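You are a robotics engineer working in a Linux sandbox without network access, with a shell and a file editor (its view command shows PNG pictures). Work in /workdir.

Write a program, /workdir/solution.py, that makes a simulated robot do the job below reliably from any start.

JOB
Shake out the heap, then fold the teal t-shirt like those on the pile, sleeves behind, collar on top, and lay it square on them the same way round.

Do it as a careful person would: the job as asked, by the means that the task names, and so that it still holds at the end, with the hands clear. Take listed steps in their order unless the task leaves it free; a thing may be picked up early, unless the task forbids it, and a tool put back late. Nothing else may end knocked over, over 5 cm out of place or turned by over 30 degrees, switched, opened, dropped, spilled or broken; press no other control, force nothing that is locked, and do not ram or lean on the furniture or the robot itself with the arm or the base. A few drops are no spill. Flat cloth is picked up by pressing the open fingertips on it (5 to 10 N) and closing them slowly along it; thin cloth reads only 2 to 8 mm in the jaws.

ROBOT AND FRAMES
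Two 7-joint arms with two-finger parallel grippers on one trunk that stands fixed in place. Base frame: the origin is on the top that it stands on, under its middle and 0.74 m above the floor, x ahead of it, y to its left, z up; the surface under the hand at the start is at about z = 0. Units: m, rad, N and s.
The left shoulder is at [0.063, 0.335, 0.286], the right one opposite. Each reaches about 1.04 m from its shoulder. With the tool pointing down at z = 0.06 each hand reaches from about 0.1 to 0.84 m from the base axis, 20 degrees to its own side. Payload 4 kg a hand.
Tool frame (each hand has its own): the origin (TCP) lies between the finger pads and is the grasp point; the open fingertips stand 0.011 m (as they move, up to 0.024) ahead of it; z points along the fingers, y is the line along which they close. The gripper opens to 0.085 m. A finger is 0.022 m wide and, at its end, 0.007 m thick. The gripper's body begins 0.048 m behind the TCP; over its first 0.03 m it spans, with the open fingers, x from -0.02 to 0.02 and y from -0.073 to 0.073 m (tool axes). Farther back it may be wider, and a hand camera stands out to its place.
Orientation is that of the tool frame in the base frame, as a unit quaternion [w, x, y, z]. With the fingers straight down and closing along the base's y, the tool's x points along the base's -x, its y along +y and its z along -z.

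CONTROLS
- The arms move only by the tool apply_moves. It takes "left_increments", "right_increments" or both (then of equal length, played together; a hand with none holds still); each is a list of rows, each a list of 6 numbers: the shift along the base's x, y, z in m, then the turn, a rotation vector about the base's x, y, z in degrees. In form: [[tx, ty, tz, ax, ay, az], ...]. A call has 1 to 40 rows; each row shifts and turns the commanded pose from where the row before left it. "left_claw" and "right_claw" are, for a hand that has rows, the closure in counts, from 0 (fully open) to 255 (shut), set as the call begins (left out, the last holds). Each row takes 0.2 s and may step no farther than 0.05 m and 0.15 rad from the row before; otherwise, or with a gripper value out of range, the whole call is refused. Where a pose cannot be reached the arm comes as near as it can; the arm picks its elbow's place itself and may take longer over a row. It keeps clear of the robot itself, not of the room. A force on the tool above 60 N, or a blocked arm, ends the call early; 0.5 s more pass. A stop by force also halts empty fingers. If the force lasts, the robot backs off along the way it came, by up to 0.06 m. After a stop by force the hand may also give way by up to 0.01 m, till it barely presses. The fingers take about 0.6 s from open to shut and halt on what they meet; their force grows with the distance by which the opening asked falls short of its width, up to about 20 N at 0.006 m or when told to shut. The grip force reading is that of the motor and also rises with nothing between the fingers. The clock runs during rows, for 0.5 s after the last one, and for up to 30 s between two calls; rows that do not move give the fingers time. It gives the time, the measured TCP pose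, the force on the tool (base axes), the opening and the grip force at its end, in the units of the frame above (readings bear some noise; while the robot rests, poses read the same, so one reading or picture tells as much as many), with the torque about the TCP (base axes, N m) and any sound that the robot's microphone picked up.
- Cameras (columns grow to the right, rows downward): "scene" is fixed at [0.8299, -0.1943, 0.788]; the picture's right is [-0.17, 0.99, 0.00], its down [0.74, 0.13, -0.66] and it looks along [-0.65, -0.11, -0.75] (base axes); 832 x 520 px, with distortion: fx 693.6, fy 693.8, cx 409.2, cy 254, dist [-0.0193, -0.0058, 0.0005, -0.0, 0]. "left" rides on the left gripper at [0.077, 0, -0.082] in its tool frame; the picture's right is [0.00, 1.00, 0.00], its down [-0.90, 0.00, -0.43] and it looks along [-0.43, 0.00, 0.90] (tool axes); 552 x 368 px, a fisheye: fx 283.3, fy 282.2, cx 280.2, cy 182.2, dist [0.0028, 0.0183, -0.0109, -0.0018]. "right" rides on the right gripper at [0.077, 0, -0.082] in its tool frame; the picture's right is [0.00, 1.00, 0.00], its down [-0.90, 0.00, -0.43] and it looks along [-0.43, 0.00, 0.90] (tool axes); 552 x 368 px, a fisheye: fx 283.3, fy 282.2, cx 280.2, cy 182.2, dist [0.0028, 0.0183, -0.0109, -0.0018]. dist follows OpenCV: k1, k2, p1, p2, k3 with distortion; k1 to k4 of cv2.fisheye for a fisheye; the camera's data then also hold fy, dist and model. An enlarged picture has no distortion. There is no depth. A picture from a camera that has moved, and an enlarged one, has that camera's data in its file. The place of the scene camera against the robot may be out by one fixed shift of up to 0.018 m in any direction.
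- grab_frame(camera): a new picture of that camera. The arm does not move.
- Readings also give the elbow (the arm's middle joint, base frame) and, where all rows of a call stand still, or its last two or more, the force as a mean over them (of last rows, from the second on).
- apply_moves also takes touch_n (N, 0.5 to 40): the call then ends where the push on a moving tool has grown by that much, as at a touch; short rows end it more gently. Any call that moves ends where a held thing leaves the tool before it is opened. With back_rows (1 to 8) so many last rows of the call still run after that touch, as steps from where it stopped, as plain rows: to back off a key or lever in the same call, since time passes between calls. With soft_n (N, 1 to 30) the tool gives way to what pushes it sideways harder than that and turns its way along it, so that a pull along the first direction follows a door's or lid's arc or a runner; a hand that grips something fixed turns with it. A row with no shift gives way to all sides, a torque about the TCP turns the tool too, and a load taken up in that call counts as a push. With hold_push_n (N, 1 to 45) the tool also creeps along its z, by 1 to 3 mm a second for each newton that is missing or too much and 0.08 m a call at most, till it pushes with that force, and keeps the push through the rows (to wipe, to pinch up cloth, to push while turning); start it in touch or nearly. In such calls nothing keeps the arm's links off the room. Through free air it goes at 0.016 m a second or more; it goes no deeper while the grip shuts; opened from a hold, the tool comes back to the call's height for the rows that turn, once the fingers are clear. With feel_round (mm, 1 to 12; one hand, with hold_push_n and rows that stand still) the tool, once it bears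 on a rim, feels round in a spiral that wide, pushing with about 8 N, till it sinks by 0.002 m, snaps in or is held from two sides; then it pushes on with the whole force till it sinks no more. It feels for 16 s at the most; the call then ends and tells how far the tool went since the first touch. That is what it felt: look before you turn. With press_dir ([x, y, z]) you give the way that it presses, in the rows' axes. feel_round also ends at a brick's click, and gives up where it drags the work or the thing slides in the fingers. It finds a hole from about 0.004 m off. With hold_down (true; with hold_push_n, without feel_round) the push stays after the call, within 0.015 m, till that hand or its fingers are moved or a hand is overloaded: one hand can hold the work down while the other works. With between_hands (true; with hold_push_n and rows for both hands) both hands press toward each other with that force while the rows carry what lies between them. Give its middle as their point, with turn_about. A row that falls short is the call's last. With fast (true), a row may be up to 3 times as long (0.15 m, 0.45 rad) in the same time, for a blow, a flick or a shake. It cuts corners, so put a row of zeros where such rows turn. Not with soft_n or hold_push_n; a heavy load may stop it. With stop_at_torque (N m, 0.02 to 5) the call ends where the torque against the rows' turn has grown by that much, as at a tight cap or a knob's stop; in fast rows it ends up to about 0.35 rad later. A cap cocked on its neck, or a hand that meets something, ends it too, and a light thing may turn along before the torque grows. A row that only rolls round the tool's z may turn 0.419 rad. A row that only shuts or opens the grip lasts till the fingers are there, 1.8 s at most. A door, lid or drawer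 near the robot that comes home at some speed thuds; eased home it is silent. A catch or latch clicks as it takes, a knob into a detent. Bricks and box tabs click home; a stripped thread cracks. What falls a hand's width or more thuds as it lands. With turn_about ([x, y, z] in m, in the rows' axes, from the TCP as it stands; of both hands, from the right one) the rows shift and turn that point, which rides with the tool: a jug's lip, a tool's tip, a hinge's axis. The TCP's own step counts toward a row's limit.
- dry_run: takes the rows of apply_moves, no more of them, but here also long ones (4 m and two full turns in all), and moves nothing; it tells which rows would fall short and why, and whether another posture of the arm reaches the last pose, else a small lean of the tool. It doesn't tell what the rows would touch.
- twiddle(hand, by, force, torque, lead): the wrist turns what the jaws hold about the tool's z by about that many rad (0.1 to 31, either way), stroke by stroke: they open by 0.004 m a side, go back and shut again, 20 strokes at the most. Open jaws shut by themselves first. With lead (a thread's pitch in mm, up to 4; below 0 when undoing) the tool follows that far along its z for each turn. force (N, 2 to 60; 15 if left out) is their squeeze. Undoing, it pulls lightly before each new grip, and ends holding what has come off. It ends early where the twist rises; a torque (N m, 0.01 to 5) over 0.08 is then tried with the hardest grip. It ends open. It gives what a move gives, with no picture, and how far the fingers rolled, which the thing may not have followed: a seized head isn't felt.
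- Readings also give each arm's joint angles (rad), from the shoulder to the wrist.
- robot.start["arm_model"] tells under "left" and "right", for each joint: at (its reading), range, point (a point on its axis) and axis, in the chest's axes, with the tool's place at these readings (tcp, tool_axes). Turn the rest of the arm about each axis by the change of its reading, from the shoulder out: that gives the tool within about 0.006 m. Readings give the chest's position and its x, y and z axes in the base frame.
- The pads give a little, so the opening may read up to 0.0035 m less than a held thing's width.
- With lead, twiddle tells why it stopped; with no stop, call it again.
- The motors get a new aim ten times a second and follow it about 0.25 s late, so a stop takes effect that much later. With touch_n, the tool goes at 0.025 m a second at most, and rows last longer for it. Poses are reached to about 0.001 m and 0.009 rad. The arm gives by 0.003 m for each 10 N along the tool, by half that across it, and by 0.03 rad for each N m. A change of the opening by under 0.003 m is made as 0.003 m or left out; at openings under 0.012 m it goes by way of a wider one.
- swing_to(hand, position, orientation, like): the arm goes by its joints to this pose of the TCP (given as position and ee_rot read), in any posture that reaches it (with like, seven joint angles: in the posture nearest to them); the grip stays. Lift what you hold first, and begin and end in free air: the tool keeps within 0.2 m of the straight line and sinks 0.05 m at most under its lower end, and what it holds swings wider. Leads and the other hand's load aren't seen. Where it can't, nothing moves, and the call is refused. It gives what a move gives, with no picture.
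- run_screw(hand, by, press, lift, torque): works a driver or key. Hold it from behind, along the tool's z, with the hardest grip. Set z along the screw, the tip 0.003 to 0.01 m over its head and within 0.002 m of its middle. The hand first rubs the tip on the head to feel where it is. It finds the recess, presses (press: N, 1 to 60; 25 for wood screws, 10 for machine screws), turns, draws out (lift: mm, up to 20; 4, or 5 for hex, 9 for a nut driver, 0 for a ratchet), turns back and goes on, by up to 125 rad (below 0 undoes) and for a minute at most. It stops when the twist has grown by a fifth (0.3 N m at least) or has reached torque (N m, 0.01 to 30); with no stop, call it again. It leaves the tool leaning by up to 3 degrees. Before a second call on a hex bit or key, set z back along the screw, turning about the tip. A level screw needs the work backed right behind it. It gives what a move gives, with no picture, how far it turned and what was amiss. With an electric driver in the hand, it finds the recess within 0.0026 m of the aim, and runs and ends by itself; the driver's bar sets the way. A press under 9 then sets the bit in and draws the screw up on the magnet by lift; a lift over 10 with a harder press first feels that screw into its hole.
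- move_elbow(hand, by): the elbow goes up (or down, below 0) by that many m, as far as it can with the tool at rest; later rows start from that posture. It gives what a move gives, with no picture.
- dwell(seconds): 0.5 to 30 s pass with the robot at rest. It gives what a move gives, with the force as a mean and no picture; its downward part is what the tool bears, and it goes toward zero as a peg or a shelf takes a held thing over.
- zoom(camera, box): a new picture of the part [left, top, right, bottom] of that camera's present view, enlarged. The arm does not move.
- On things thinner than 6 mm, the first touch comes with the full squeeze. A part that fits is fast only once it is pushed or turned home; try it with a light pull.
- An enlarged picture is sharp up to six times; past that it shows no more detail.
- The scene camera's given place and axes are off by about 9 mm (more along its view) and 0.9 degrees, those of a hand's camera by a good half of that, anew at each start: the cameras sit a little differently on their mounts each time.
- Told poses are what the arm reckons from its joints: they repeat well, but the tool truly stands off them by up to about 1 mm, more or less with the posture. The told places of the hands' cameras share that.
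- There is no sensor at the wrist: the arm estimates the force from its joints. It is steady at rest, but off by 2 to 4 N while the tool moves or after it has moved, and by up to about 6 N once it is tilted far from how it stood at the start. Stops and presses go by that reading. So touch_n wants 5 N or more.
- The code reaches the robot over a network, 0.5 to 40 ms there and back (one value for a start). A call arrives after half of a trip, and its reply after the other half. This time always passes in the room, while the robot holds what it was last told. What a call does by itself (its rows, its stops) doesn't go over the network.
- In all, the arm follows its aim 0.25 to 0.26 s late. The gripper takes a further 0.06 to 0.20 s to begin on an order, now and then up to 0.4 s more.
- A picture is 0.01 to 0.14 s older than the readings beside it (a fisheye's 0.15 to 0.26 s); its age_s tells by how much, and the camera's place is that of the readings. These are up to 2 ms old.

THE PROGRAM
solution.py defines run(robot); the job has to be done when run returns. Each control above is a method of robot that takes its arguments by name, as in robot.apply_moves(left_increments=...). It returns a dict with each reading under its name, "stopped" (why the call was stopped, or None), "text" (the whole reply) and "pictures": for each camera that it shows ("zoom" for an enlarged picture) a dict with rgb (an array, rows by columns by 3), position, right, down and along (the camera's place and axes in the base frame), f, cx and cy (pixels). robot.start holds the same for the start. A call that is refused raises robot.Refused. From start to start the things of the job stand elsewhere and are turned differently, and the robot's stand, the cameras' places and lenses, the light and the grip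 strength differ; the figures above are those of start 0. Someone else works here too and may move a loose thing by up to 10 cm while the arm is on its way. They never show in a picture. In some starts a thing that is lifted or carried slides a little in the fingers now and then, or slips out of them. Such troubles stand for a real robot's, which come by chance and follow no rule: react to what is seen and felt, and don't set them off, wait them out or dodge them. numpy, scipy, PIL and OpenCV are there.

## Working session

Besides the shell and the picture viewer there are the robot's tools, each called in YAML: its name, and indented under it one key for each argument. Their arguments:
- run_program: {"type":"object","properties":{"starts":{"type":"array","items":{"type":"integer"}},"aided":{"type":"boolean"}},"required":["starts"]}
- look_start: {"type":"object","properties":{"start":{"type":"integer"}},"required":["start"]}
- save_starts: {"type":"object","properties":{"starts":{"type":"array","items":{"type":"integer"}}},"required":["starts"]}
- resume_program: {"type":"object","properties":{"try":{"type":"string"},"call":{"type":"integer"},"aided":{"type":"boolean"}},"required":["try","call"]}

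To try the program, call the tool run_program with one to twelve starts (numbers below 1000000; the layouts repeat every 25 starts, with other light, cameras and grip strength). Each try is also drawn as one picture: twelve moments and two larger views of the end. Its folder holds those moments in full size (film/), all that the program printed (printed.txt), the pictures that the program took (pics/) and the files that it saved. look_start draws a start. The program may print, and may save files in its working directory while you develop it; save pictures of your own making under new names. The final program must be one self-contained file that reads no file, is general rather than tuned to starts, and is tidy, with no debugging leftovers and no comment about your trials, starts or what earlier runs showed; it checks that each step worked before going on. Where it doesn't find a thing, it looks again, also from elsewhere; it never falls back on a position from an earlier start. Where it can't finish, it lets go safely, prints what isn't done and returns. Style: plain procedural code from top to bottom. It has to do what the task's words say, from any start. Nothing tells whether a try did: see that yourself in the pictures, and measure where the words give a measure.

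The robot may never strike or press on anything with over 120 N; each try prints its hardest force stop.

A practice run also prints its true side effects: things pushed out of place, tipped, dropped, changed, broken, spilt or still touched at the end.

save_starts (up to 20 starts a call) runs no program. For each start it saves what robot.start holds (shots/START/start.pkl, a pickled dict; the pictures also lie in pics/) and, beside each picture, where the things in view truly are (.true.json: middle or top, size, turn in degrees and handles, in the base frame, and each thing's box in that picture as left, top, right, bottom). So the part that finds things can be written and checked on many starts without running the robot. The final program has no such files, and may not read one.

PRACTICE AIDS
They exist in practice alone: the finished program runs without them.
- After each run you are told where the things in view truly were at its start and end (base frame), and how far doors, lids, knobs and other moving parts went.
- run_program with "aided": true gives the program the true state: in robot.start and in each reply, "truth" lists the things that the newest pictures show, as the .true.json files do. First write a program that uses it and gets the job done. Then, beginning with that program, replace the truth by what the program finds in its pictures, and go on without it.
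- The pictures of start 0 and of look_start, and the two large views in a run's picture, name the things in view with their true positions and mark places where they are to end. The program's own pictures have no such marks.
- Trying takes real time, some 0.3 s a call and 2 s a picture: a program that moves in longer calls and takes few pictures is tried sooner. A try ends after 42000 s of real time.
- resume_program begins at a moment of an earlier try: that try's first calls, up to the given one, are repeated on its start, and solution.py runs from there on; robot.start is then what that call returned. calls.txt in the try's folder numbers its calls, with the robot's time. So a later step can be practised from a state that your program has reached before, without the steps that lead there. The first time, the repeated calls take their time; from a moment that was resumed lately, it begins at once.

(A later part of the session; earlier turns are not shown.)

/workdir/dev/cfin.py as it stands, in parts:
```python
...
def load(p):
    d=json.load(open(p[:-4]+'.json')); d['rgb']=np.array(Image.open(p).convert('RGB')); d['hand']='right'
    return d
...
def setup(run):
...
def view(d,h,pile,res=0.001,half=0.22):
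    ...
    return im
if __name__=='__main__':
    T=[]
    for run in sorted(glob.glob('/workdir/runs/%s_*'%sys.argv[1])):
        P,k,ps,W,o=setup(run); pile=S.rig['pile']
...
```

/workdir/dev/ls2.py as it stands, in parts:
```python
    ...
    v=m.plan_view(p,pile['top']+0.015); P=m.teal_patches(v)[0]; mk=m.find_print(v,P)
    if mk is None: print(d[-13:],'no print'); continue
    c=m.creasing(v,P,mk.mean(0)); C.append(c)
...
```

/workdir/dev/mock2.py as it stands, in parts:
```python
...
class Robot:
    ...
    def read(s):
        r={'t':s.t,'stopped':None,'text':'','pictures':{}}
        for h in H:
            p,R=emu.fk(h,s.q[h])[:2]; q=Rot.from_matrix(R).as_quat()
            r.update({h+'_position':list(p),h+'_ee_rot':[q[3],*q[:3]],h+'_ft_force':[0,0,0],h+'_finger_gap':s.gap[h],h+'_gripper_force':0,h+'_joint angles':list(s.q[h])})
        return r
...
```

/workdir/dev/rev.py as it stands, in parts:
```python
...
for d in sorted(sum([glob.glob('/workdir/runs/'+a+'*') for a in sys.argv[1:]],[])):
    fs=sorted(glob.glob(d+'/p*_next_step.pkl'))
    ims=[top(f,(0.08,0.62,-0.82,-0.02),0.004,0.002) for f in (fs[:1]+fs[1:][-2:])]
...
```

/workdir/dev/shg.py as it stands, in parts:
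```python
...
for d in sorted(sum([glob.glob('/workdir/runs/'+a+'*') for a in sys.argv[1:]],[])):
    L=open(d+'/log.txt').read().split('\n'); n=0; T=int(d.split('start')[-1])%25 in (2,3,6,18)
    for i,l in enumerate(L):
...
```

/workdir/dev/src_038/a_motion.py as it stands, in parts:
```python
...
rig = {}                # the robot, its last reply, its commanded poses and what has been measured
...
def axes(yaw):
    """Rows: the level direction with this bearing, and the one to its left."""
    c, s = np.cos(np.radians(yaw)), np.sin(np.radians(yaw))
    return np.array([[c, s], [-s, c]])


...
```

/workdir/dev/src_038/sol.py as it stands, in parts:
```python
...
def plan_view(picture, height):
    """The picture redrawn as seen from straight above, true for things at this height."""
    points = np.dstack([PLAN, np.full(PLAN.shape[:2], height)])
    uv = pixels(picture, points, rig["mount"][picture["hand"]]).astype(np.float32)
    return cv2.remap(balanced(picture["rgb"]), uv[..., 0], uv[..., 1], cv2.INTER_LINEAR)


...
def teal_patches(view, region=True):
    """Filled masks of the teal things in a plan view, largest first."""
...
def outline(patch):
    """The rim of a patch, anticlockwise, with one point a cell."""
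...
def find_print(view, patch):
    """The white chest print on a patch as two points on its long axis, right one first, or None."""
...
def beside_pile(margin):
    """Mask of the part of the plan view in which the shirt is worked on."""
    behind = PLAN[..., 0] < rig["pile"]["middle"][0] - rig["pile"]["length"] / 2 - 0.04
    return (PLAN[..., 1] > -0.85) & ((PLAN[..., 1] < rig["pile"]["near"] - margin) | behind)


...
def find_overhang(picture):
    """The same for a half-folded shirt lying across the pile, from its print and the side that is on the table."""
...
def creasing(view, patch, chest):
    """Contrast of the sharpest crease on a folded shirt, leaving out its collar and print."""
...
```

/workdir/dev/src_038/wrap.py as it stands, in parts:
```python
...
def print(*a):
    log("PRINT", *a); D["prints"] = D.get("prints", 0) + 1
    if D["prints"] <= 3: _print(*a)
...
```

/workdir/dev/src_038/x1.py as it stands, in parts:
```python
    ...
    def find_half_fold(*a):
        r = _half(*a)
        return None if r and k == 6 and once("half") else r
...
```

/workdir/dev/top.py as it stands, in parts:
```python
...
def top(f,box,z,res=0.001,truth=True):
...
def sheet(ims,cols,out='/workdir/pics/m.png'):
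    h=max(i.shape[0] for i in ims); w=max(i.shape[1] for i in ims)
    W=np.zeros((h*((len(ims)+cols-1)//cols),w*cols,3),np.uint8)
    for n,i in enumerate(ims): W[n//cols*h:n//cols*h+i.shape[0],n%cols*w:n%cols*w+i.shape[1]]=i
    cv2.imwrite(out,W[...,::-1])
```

View /workdir/pics/m.png

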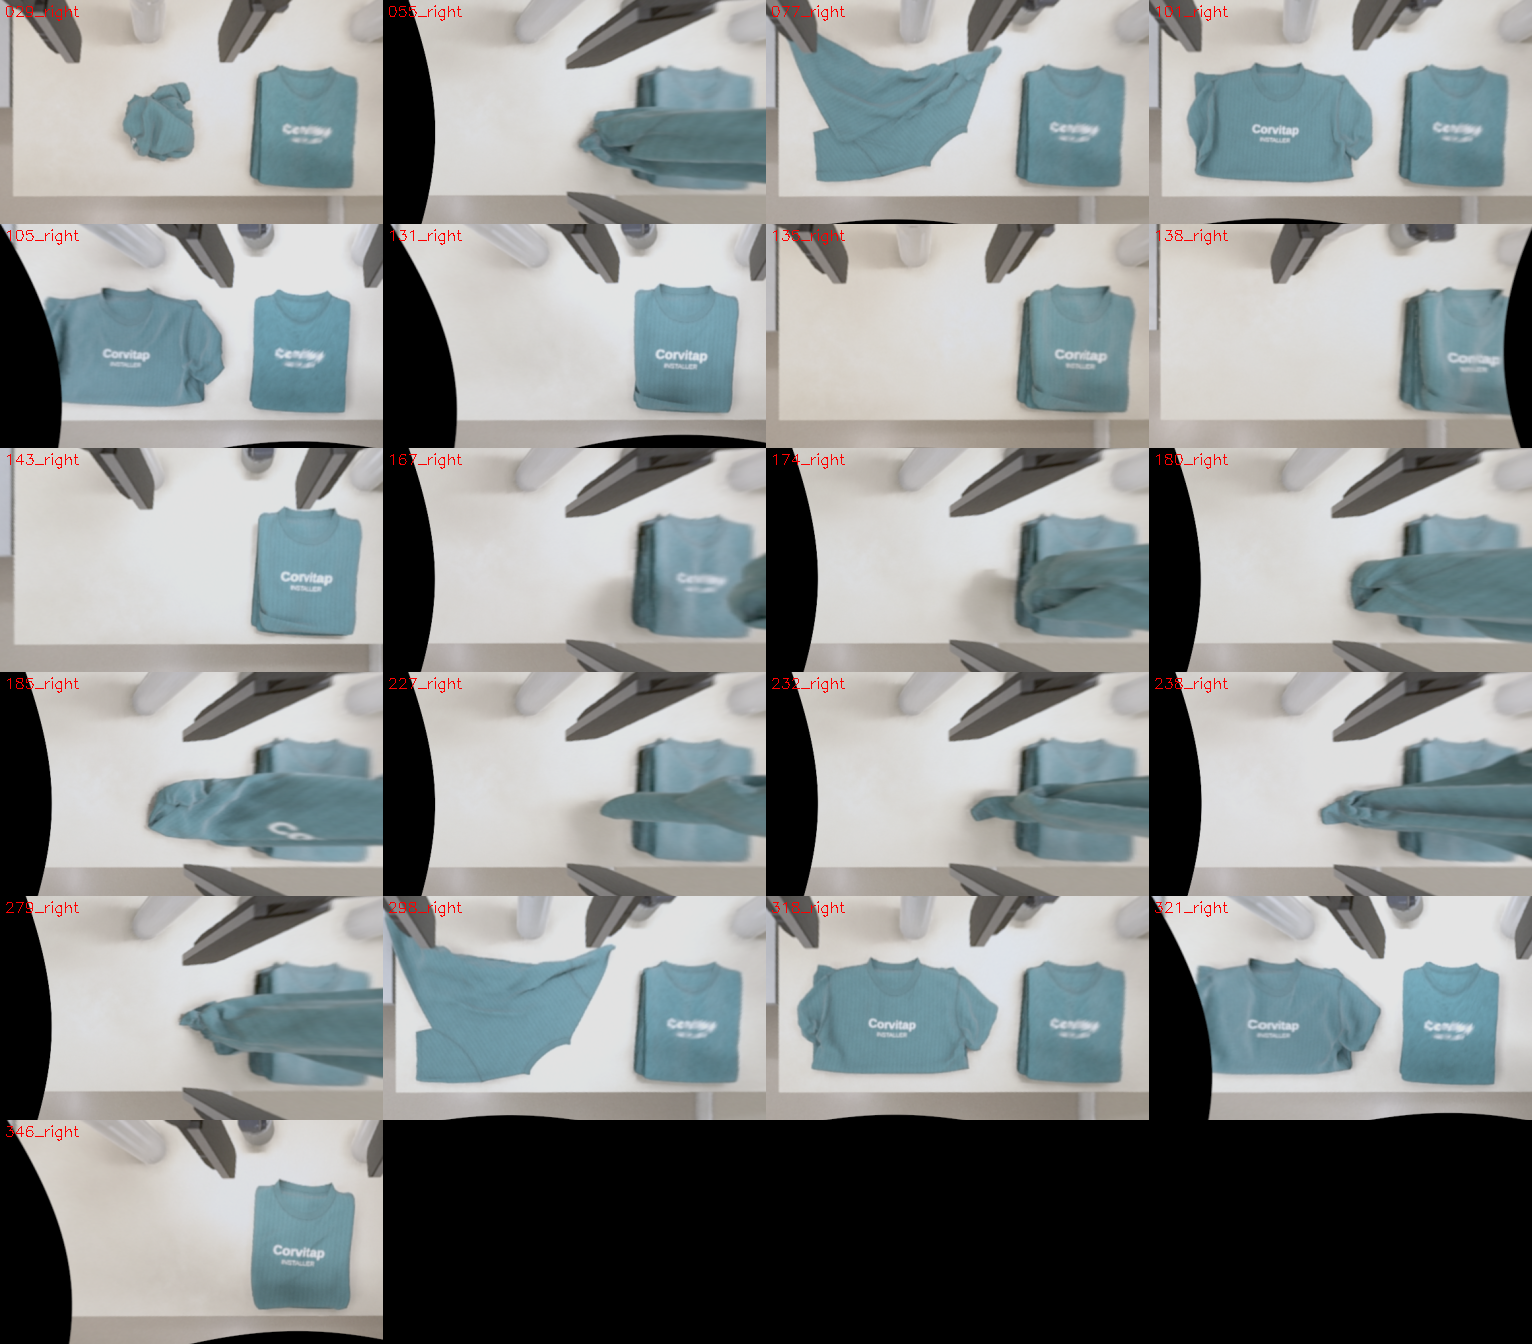

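```bash
cd /workdir; cat > dev/wr.py <<'E'
import sys,glob,pickle,re,os
from cfin import *
from scipy.ndimage import gaussian_filter, rotate
def get(run):
    pk=sorted(glob.glob(run+'/p*_lies_square.pkl'))
    if pk:
        d,_=pickle.load(open(pk[0],'rb')); S.rig.clear(); S.rig.update(d['rig'])
        hs=[p for p in sorted(glob.glob(run+'/p*_next_step.pkl')) if p<pk[0]]
        return d,pickle.load(open(hs[-1],'rb'))[0]
    if os.path.exists(run+'/log.txt'): return None,None
    P,k,ps,W,o=setup(run)
    return P[-1],P[-2] if S.rig['behind'] else P[-3]
if __name__=='__main__':
  T=[]
  for run in sorted(sum([glob.glob('/workdir/runs/%s_*'%n) for n in sys.argv[2:]],[])):
    turned=int(run.split('start')[-1])%25 in (2,3,6,18)
    if turned!=(sys.argv[1]=='T'): continue
    d,hp=get(run)
    if d is None: continue
    pile=S.rig['pile']
    try:
        if turned: h=S.find_overhang(hp)
        else:
            v=S.plan_view(hp,0.004); h=S.find_half_fold(v,S.teal_patches(v,S.beside_pile(0.015))[0])
    except Exception as e: h=None
    h=h or dict(length=0,skew=0,yaw=0)
    v=S.plan_view(d,pile['top']+0.021); pa=S.teal_patches(v)[0]; m=S.find_print(v,pa)
    if m is None: print(run,'no print'); continue
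    a,c=((S.outline(pa)-pile['middle'])@S.axes(pile['yaw']).T).T
    f=np.median(a[(abs(c)<0.1)&(a>0)]); s=1 if turned else -1
    land=np.median(a[(abs(c*s-0.1)<0.01)&(a>0)]); held=np.median(a[(abs(c*s+0.1)<0.01)&(a>0)])
    shl=np.median(a[(abs(c*s-0.115)<0.008)&(a<0)]); shh=np.median(a[(abs(c*s+0.115)<0.008)&(a<0)])
    im=view(d,pile['top']+0.015,pile,0.002); g=np.log(im[...,1:].mean(-1)+1.0)
    hp_=np.clip(128+2500*(gaussian_filter(g,1.2)-gaussian_filter(g,4)),0,255).astype(np.uint8); hp_=np.dstack([hp_]*3).copy()
    cv2.putText(hp_,run.split('/')[-1].replace('_start',' '),(4,12),0,0.4,(255,0,0),1); T.append(hp_)
    opt=[l.strip() for l in open(run+'/log.txt') if l.startswith(('OPT','VAR'))] if os.path.exists(run+'/log.txt') else ''
    print(run.split('/')[-1].replace('_start',' '),'top %.0f half %.0f sk %.2f | med %.0f max %.0f w %.0f | fold land %.0f held %.0f sh land %.0f held %.0f | cr %.3f'%(pile['top']*1e3,h['length']*1e3,h['skew'],1e3*(f-a.min()),1e3*np.ptp(a),1e3*np.ptp(c),land*1e3,held*1e3,shl*1e3,shh*1e3,S.creasing(v,pa,m.mean(0))),*opt)
  while len(T)%8: T.append(0*T[0])
  Image.fromarray(np.vstack([np.hstack(T[i:i+8]) for i in range(0,len(T),8)])).save('/workdir/pics/m.png')
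E
python dev/wr.py T 031 032 033 034 035 036 037 038 039; python dev/wr.py n 034 035 036 037 038 039; cat src/x10.py
```

```text
031 1306 top 35 half 347 sk 0.00 | med 359 max 371 w 295 | fold land 195 held 181 sh land -150 held -142 | cr 0.020
031 1318 top 37 half 355 sk 0.00 | med 359 max 377 w 295 | fold land 201 held 180 sh land -145 held -147 | cr 0.024
031 1328 top 35 half 355 sk 0.00 | med 363 max 374 w 289 | fold land 195 held 182 sh land -152 held -162 | cr 0.025
031 1393 top 34 half 354 sk 0.00 | med 371 max 376 w 294 | fold land 185 held 179 sh land -167 held -151 | cr 0.018
032 1402 top 36 half 366 sk 0.00 | med 367 max 374 w 295 | fold land 178 held 177 sh land -176 held -168 | cr 0.025
032 1403 top 40 half 360 sk 0.00 | med 356 max 364 w 302 | fold land 184 held 178 sh land -150 held -153 | cr 0.053
032 1406 top 38 half 362 sk 0.00 | med 375 max 383 w 298 | fold land 171 held 181 sh land -183 held -167 | cr 0.023
032 1418 top 35 half 361 sk 0.00 | med 371 max 373 w 291 | fold land 180 held 180 sh land -172 held -160 | cr 0.018
032 1427 top 37 half 355 sk 0.00 | med 363 max 367 w 302 | fold land 167 held 173 sh land -177 held -161 | cr 0.021
032 1428 top 37 half 369 sk 0.00 | med 365 max 377 w 308 | fold land 165 held 179 sh land -179 held -171 | cr 0.053
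032 1431 top 37 half 352 sk 0.00 | med 350 max 357 w 300 | fold land 178 held 173 sh land -150 held -154 | cr 0.042
032 1443 top 36 half 369 sk 0.00 | med 368 max 382 w 296 | fold land 195 held 179 sh land -163 held -170 | cr 0.021
032 1452 top 38 half 358 sk 0.00 | med 365 max 376 w 293 | fold land 191 held 178 sh land -160 held -158 | cr 0.019
032 1453 top 38 half 360 sk 0.00 | med 363 max 367 w 292 | fold land 183 held 181 sh land -163 held -148 | cr 0.019
032 1456 top 39 half 364 sk 0.00 | med 369 max 379 w 292 | fold land 186 held 178 sh land -172 held -164 | cr 0.020
032 1468 top 34 half 360 sk 0.00 | med 369 max 380 w 298 | fold land 167 held 183 sh land -169 held -170 | cr 0.044
033 1477 top 33 half 354 sk 0.00 | med 354 max 356 w 298 | fold land 165 held 169 sh land -163 held -151 | cr 0.063
033 1478 top 35 half 360 sk 0.00 | med 369 max 383 w 294 | fold land 189 held 175 sh land -170 held -160 | cr 0.020
033 1481 top 37 half 369 sk 0.00 | med 379 max 381 w 300 | fold land 180 held 178 sh land -173 held -173 | cr 0.027
033 1493 top 33 half 354 sk 0.00 | med 359 max 365 w 294 | fold land 177 held 171 sh land -162 held -162 | cr 0.021
033 1502 top 30 half 352 sk 0.00 | med 365 max 367 w 279 | fold land 162 held 166 sh land -182 held -152 | cr 0.021
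033 1503 top 33 half 362 sk 0.00 | med 354 max 360 w 296 | fold land 173 held 177 sh land -158 held -163 | cr 0.067
033 1506 top 36 half 356 sk 0.00 | med 361 max 373 w 298 | fold land 188 held 174 sh land -165 held -160 | cr 0.025
033 1518 top 34 half 359 sk 0.00 | med 370 max 382 w 291 | fold land 185 held 173 sh land -172 held -170 | cr 0.019
033 1527 top 35 half 354 sk 0.00 | med 370 max 376 w 296 | fold land 179 held 175 sh land -168 held -169 | cr 0.018
033 1528 top 37 half 348 sk 0.00 | med 351 max 360 w 300 | fold land 175 held 165 sh land -160 held -155 | cr 0.027
033 1531 top 37 half 360 sk 0.00 | med 364 max 379 w 300 | fold land 201 held 176 sh land -152 held -157 | cr 0.019
033 1543 top 36 half 363 sk 0.00 | med 356 max 364 w 300 | fold land 167 held 177 sh land -162 held -169 | cr 0.072
034 2002 top 36 half 358 sk 0.00 | med 368 max 373 w 288 | fold land 178 held 172 sh land -169 held -158 | cr 0.020
034 2003 top 33 half 353 sk 0.00 | med 360 max 374 w 295 | fold land 192 held 175 sh land -159 held -156 | cr 0.019
034 2006 top 35 half 360 sk 0.00 | med 366 max 375 w 299 | fold land 188 held 178 sh land -159 held -163 | cr 0.021
035 2018 top 35 half 363 sk 0.00 | med 370 max 379 w 285 | fold land 191 held 176 sh land -163 held -166 | cr 0.023
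035 2027 top 37 half 348 sk 0.00 | med 358 max 368 w 298 | fold land 195 held 179 sh land -148 held -150 | cr 0.024
035 2028 top 36 half 352 sk 0.00 | med 355 max 361 w 294 | fold land 175 held 169 sh land -157 held -153 | cr 0.019
035 2031 top 34 half 352 sk 0.00 | med 363 max 369 w 293 | fold land 178 held 172 sh land -170 held -165 | cr 0.019
035 2043 top 33 half 357 sk 0.00 | med 360 max 363 w 294 | fold land 177 held 173 sh land -155 held -154 | cr 0.020
036 1618 top 35 half 352 sk 0.00 | med 353 max 362 w 281 | fold land 186 held 177 sh land -155 held -152 | cr 0.029
037 1718 top 34 half 347 sk 0.00 | med 363 max 365 w 298 | fold land 169 held 170 sh land -172 held -165 | cr 0.021
038 2052 top 34 half 348 sk 0.00 | med 359 max 373 w 294 | fold land 190 held 174 sh land -155 held -164 | cr 0.023
038 2053 top 33 half 359 sk 0.00 | med 358 max 360 w 291 | fold land 167 held 168 sh land -167 held -154 | cr 0.022
038 2056 top 36 half 362 sk 0.00 | med 367 max 375 w 286 | fold land 186 held 177 sh land -165 held -158 | cr 0.018
038 2068 top 33 half 349 sk 0.00 | med 355 max 365 w 279 | fold land 189 held 170 sh land -153 held -150 | cr 0.022
039 3027 top 37 half 356 sk 0.00 | med 366 max 381 w 294 | fold land 187 held 172 sh land -168 held -168 | cr 0.021
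039 3043 top 36 half 356 sk 0.00 | med 362 max 368 w 299 | fold land 169 held 176 sh land -166 held -162 | cr 0.027
034 2000 top 36 half 355 sk -0.00 | med 360 max 370 w 288 | fold land 185 held 176 sh land -167 held -159 | cr 0.019
034 2001 top 35 half 365 sk 0.02 | med 370 max 376 w 296 | fold land 186 held 178 sh land -168 held -170 | cr 0.017
034 2004 top 34 half 355 sk -0.01 | med 363 max 373 w 290 | fold land 182 held 174 sh land -164 held -156 | cr 0.022
034 2005 top 36 half 352 sk 0.01 | med 360 max 361 w 285 | fold land 174 held 175 sh land -167 held -157 | cr 0.020
034 2007 top 35 half 342 sk -0.02 | med 355 max 362 w 284 | fold land 183 held 167 sh land -153 held -155 | cr 0.023
034 2008 top 38 half 358 sk 0.02 | med 367 max 373 w 294 | fold land 179 held 171 sh land -179 held -168 | cr 0.025
034 2009 top 32 half 357 sk 0.01 | med 360 max 370 w 288 | fold land 185 held 171 sh land -165 held -158 | cr 0.024
034 2010 top 36 half 352 sk 0.00 | med 364 max 365 w 290 | fold land 179 held 175 sh land -168 held -164 | cr 0.019
034 2011 top 36 half 354 sk 0.03 | med 362 max 365 w 294 | fold land 179 held 177 sh land -163 held -157 | cr 0.020
035 2012 top 36 half 362 sk 0.02 | med 358 max 366 w 291 | fold land 188 held 179 sh land -159 held -153 | cr 0.019
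035 2013 top 36 half 349 sk -0.00 | med 357 max 364 w 283 | fold land 181 held 173 sh land -162 held -159 | cr 0.022
035 2014 top 36 half 361 sk 0.02 | med 356 max 358 w 293 | fold land 175 held 177 sh land -164 held -149 | cr 0.022
035 2015 top 33 half 340 sk 0.02 | med 347 max 349 w 277 | fold land 174 held 177 sh land -151 held -147 | cr 0.020
035 2016 top 32 half 339 sk -0.01 | med 345 max 354 w 282 | fold land 181 held 168 sh land -153 held -153 | cr 0.035
035 2017 top 33 half 336 sk 0.01 | med 351 max 354 w 286 | fold land 175 held 170 sh land -159 held -159 | cr 0.019
035 2019 top 37 half 347 sk -0.02 | med 358 max 360 w 288 | fold land 171 held 166 sh land -168 held -160 | cr 0.017
036 1609 top 37 half 356 sk 0.03 | med 360 max 366 w 289 | fold land 169 held 173 sh land -169 held -161 | cr 0.018
037 1700 top 37 half 373 sk -0.05 | med 364 max 369 w 287 | fold land 182 held 177 sh land -157 held -157 | cr 0.020
038 2045 top 36 half 355 sk 0.04 | med 361 max 365 w 286 | fold land 181 held 178 sh land -169 held -158 | cr 0.024
038 2046 top 34 half 356 sk 0.02 | med 353 max 362 w 280 | fold land 176 held 172 sh land -166 held -157 | cr 0.021
038 2047 top 34 half 344 sk -0.01 | med 351 max 355 w 281 | fold land 176 held 172 sh land -161 held -153 | cr 0.018
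038 2048 top 36 half 354 sk 0.00 | med 361 max 363 w 292 | fold land 171 held 172 sh land -171 held -159 | cr 0.029
038 2049 top 35 half 348 sk 0.01 | med 353 max 361 w 278 | fold land 173 held 170 sh land -154 held -156 | cr 0.021
038 2050 top 35 half 356 sk -0.01 | med 356 max 359 w 281 | fold land 173 held 170 sh land -166 held -154 | cr 0.025
038 2051 top 36 half 345 sk 0.01 | med 354 max 361 w 288 | fold land 178 held 174 sh land -160 held -155 | cr 0.021
038 2054 top 36 half 349 sk 0.00 | med 357 max 362 w 287 | fold land 177 held 173 sh land -165 held -157 | cr 0.017
039 3005 top 37 half 355 sk -0.00 | med 362 max 365 w 287 | fold land 170 held 173 sh land -172 held -164 | cr 0.019
039 3007 top 35 half 363 sk 0.05 | med 361 max 366 w 288 | fold land 175 held 180 sh land -171 held -158 | cr 0.021
039 3008 top 36 half 342 sk -0.01 | med 350 max 358 w 282 | fold land 180 held 170 sh land -162 held -154 | cr 0.018
039 3009 top 34 half 338 sk -0.01 | med 344 max 356 w 283 | fold land 180 held 168 sh land -152 held -151 | cr 0.019
039 3010 top 35 half 346 sk -0.01 | med 357 max 367 w 286 | fold land 188 held 173 sh land -161 held -155 | cr 0.029
039 3011 top 36 half 358 sk 0.01 | med 361 max 364 w 281 | fold land 174 held 174 sh land -172 held -161 | cr 0.019
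039 3013 top 32 half 339 sk -0.03 | med 346 max 354 w 275 | fold land 177 held 167 sh land -158 held -150 | cr 0.019
039 3015 top 36 half 351 sk -0.04 | med 361 max 366 w 290 | fold land 169 held 169 sh land -170 held -163 | cr 0.026
039 3016 top 35 half 351 sk -0.00 | med 355 max 358 w 285 | fold land 169 held 173 sh land -166 held -158 | cr 0.020
039 3019 top 33 half 350 sk 0.00 | med 355 max 359 w 280 | fold land 171 held 168 sh land -169 held -162 | cr 0.024
VAR = [{}, dict(yaw=20), dict(yaw=-20), dict(lean=25), dict(lean=-18), dict(dx=0.009), dict(dz=-0.016, dy=-0.012), dict(rtilt=-45)]
STARTS = [1477, 1478, 1481, 1493, 1502, 1503, 1506, 1518, 1527, 1528, 1531, 1543, 2]
def fold_onto_pile(half):
    pile, sign = rig["pile"], SIDE[rig["lead"]]
    side = (pile["width"] + EASE) / 2; ridge = SIDE_GAP / 2; front = 2 * side - ridge
    hem = SHIRT_LENGTH - half["length"]
    from_fold = {"left": -0.025, "right": max(0.008 - hem, 0.052 - half["length"])}
    spots = {hand: (*(half["fold"] + np.array([from_fold[hand], sign * side]) @ axes(half["yaw"])), half["yaw"]) for hand in HANDS}
    pinch(spots, SIDE_GAP, 0.002)
    fold = (pile["length"] + half["length"]) / 4; twist = {"left": 0, "right": 10 * sign}
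    drift = 0.007; middle = pile["middle"] - (0.002, 0.006) @ axes(pile["yaw"])
    k = STARTS.index(D["start"]); order = [(k + i * (1, 3, 5, 7)[k % 4]) % 8 for i in range(8)]; log("ORDER", order)
    for i, n in enumerate(order):
        v = VAR[n]
        def over_pile(hand, across, z, firm):
            hangs = z > 0.1; L = hangs and hand == "left"; R = hangs and hand == "right"
            place = middle + np.array([fold + from_fold[hand] - drift * hangs + L * v.get("dx", 0), sign * across + L * v.get("dy", 0)]) @ axes(pile["yaw"])
            p = at(*place, pile["top"] + z + L * v.get("dz", 0), pile["yaw"] + twist[hand] * hangs + L * v.get("yaw", 0), L * v.get("lean", 0), firm, R * v.get("rtilt", 0))
            if L and "lean" in v: p[6] = 0.1
            return p
        both = lambda *path: {hand: [over_pile(hand, *point) for point in path] for hand in HANDS}
        ways = both((0.185 - side, front + 0.23, 1))
        if i: spots = {hand: (*where(hand)[:2], pile["yaw"]) for hand in HANDS}
        move({hand: [at(x, y - sign * 0.05, 0.2, yaw + twist[hand]), at(x, y, 0.52, yaw + twist[hand])] + ways[hand] for hand, (x, y, yaw) in spots.items()}, 0.24)
        wait(1.5); snap(f"hang{n}", "left")
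        move(both((0.08 - side, front + 0.12, 1), (-0.052 - side, front + 0.046, 1)), 0.18)
        ways = both((-0.042 - side, front + 0.02, 1), (side - ridge - 0.052, 0.06, 3))
        ways["left"][-1][5], ways["left"][-1][7] = np.radians(-35), 0.05
        move(ways, 0.18); snap(f"laid{n}", "left")
        if not all(holds(h) for h in HANDS): raise Stop()
    move(both((side - ridge + 0.003, 0.014, 30)), 0.18)
    set_jaws(dict.fromkeys(HANDS, 0.03))
    move(both((side + 0.01, 0.03, 3)), 0.1)
    let_go(HANDS, 0.03)
    lies_square(); raise Stop()
def experiment(robot):
    D["limit"] = 330
    _run(robot)
```

View /workdir/pics/m.png

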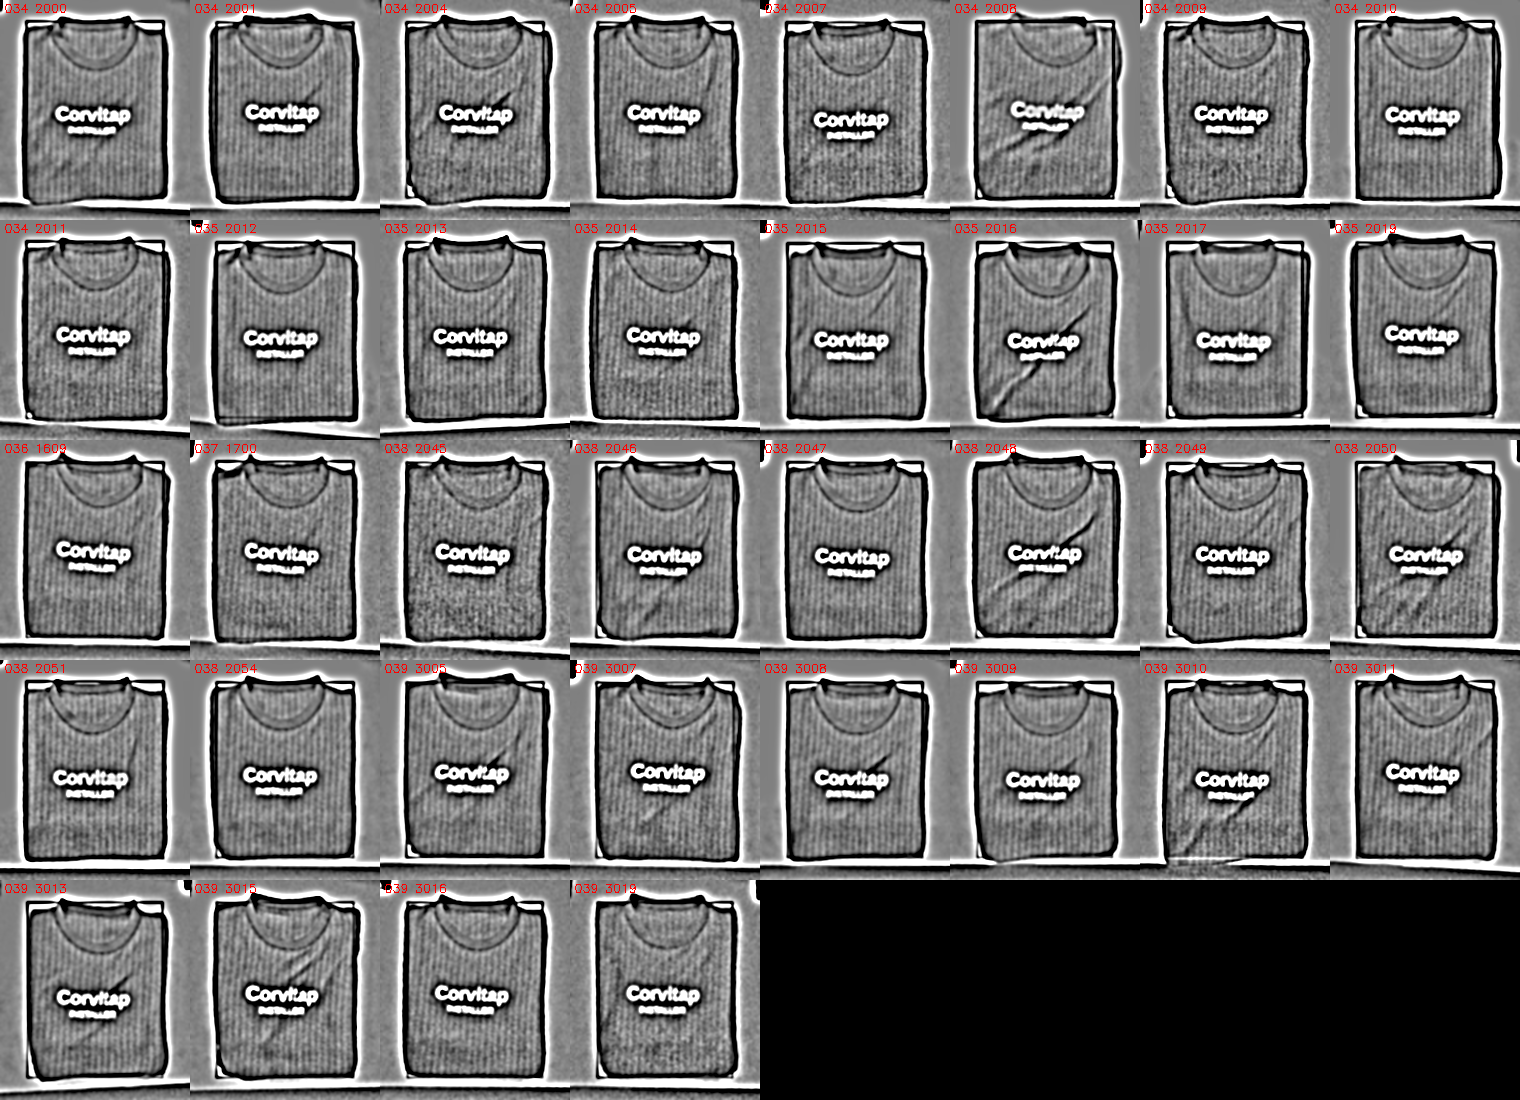

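```bash
cd /workdir; python - <<'E'
import json,glob,pickle,sys
f=sorted(glob.glob('shots/0/pics/*scene.true.json'))[0]
print(open(f).read()[:2500])
sys.path.insert(0,'dev')
from top import *
ims=[top(f'runs/037_start1700/{n}.pkl',(0.12,0.6,-0.1,0.35),z,0.001) for n,z in (('p002_right_run',0.035),('p005_right_run',0.035),('p012_right_lies_square',0.055))]
sheet(ims,3)
E
```

```text
{"time_s": 0.0, "things": [{"name": "teal t-shirt", "centre": [0.36, -0.294, 0.041], "corners": [[0.445, -0.359, 0.058], [0.424, -0.193, 0.008], [0.231, -0.219, 0.009], [0.289, -0.397, 0.009]], "top_z": 0.131, "own_corners": [[0.347, -0.199, 0.009], [0.382, -0.302, 0.001], [0.253, -0.208, 0.008], [0.424, -0.218, 0.001]], "lies_open": 0.12, "neck": [0.325, -0.4, 0.004], "box": [308, 294, 468, 455]}, {"name": "folded teal t-shirt", "centre": [0.367, 0.128, 0.029], "size": [0.286, 0.372, 0.02], "yaw": 93.0, "tilt": 0, "foot_top_z": [0.02, 0.039], "box": [608, 308, 839, 523]}, {"name": "folded teal t-shirt", "centre": [0.352, 0.12, 0.009], "size": [0.286, 0.372, 0.02], "yaw": 90.0, "tilt": 0, "foot_top_z": [-0.004, 0.022], "box": [604, 320, 628, 523]}]}
```

View /workdir/pics/m.png

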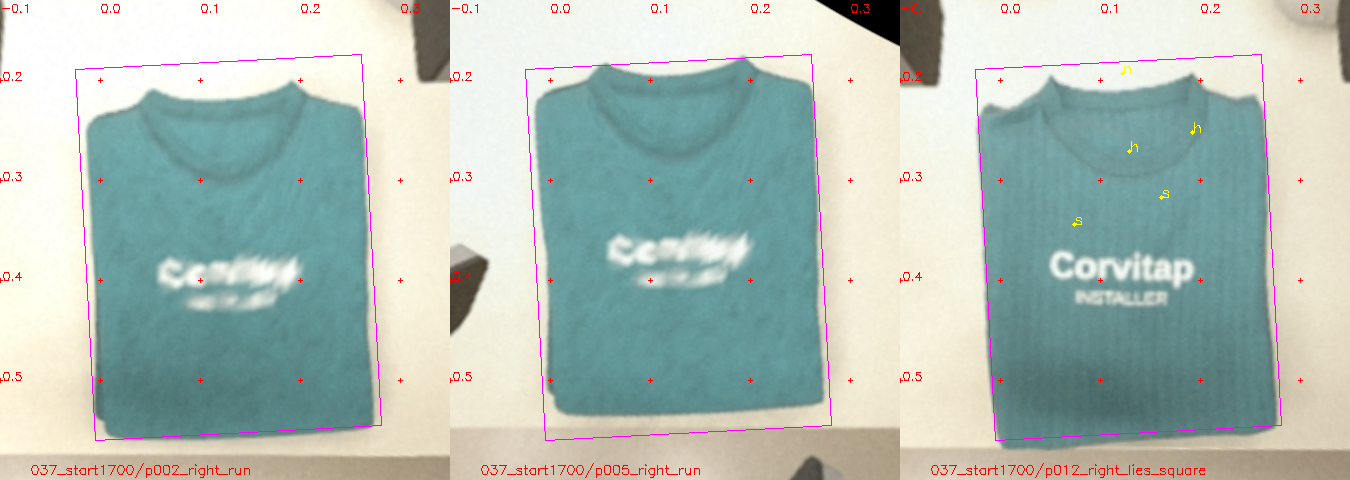

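View /workdir/runs/039_start3027/film.png

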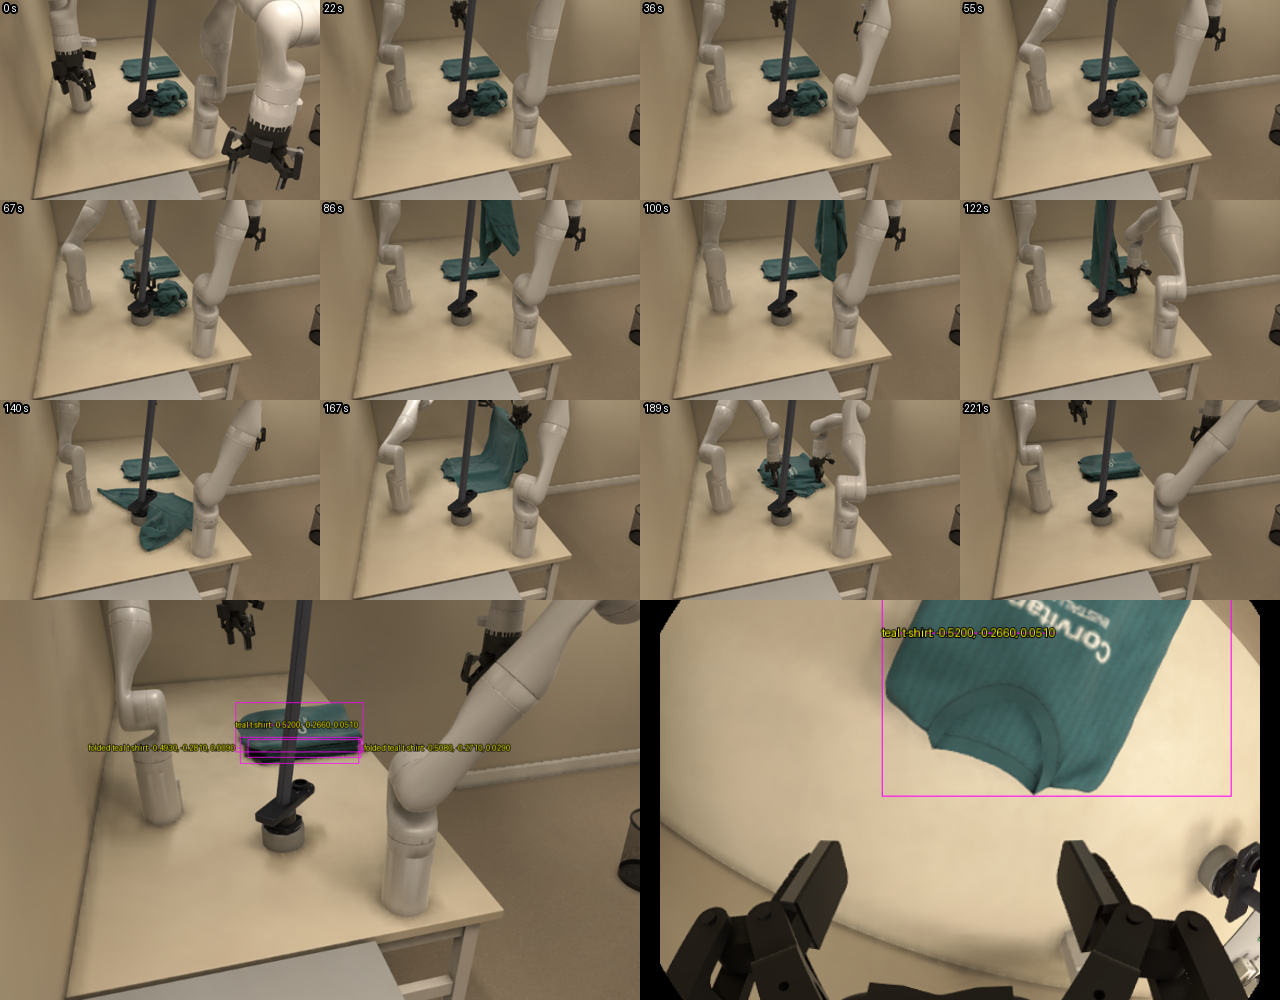

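```bash
cd /workdir; cmp solution.py dev/sol_038.py && cmp solution.py runs/039_start3043/solution.py && echo identical; python -m py_compile solution.py && echo compiles; grep -n "open(\|pickle\|truth\|import os\|imwrite" solution.py; cat runs/03[89]_*/printed.txt | sort | uniq -c; grep -il "left the tool\|stopped\|blocked\|thud" runs/03[89]_*/calls.txt; head -3 runs/039_start3013/calls.txt | cut -c1-200; grep -ic "left the tool\|stopped" runs/037_start1743/calls.txt
```

```text
identical
compiles
     24 The shirt lies folded on the pile.
1 7.7 s swing_to
2 14.5 s swing_to
3 16.3 s apply_moves
0
```

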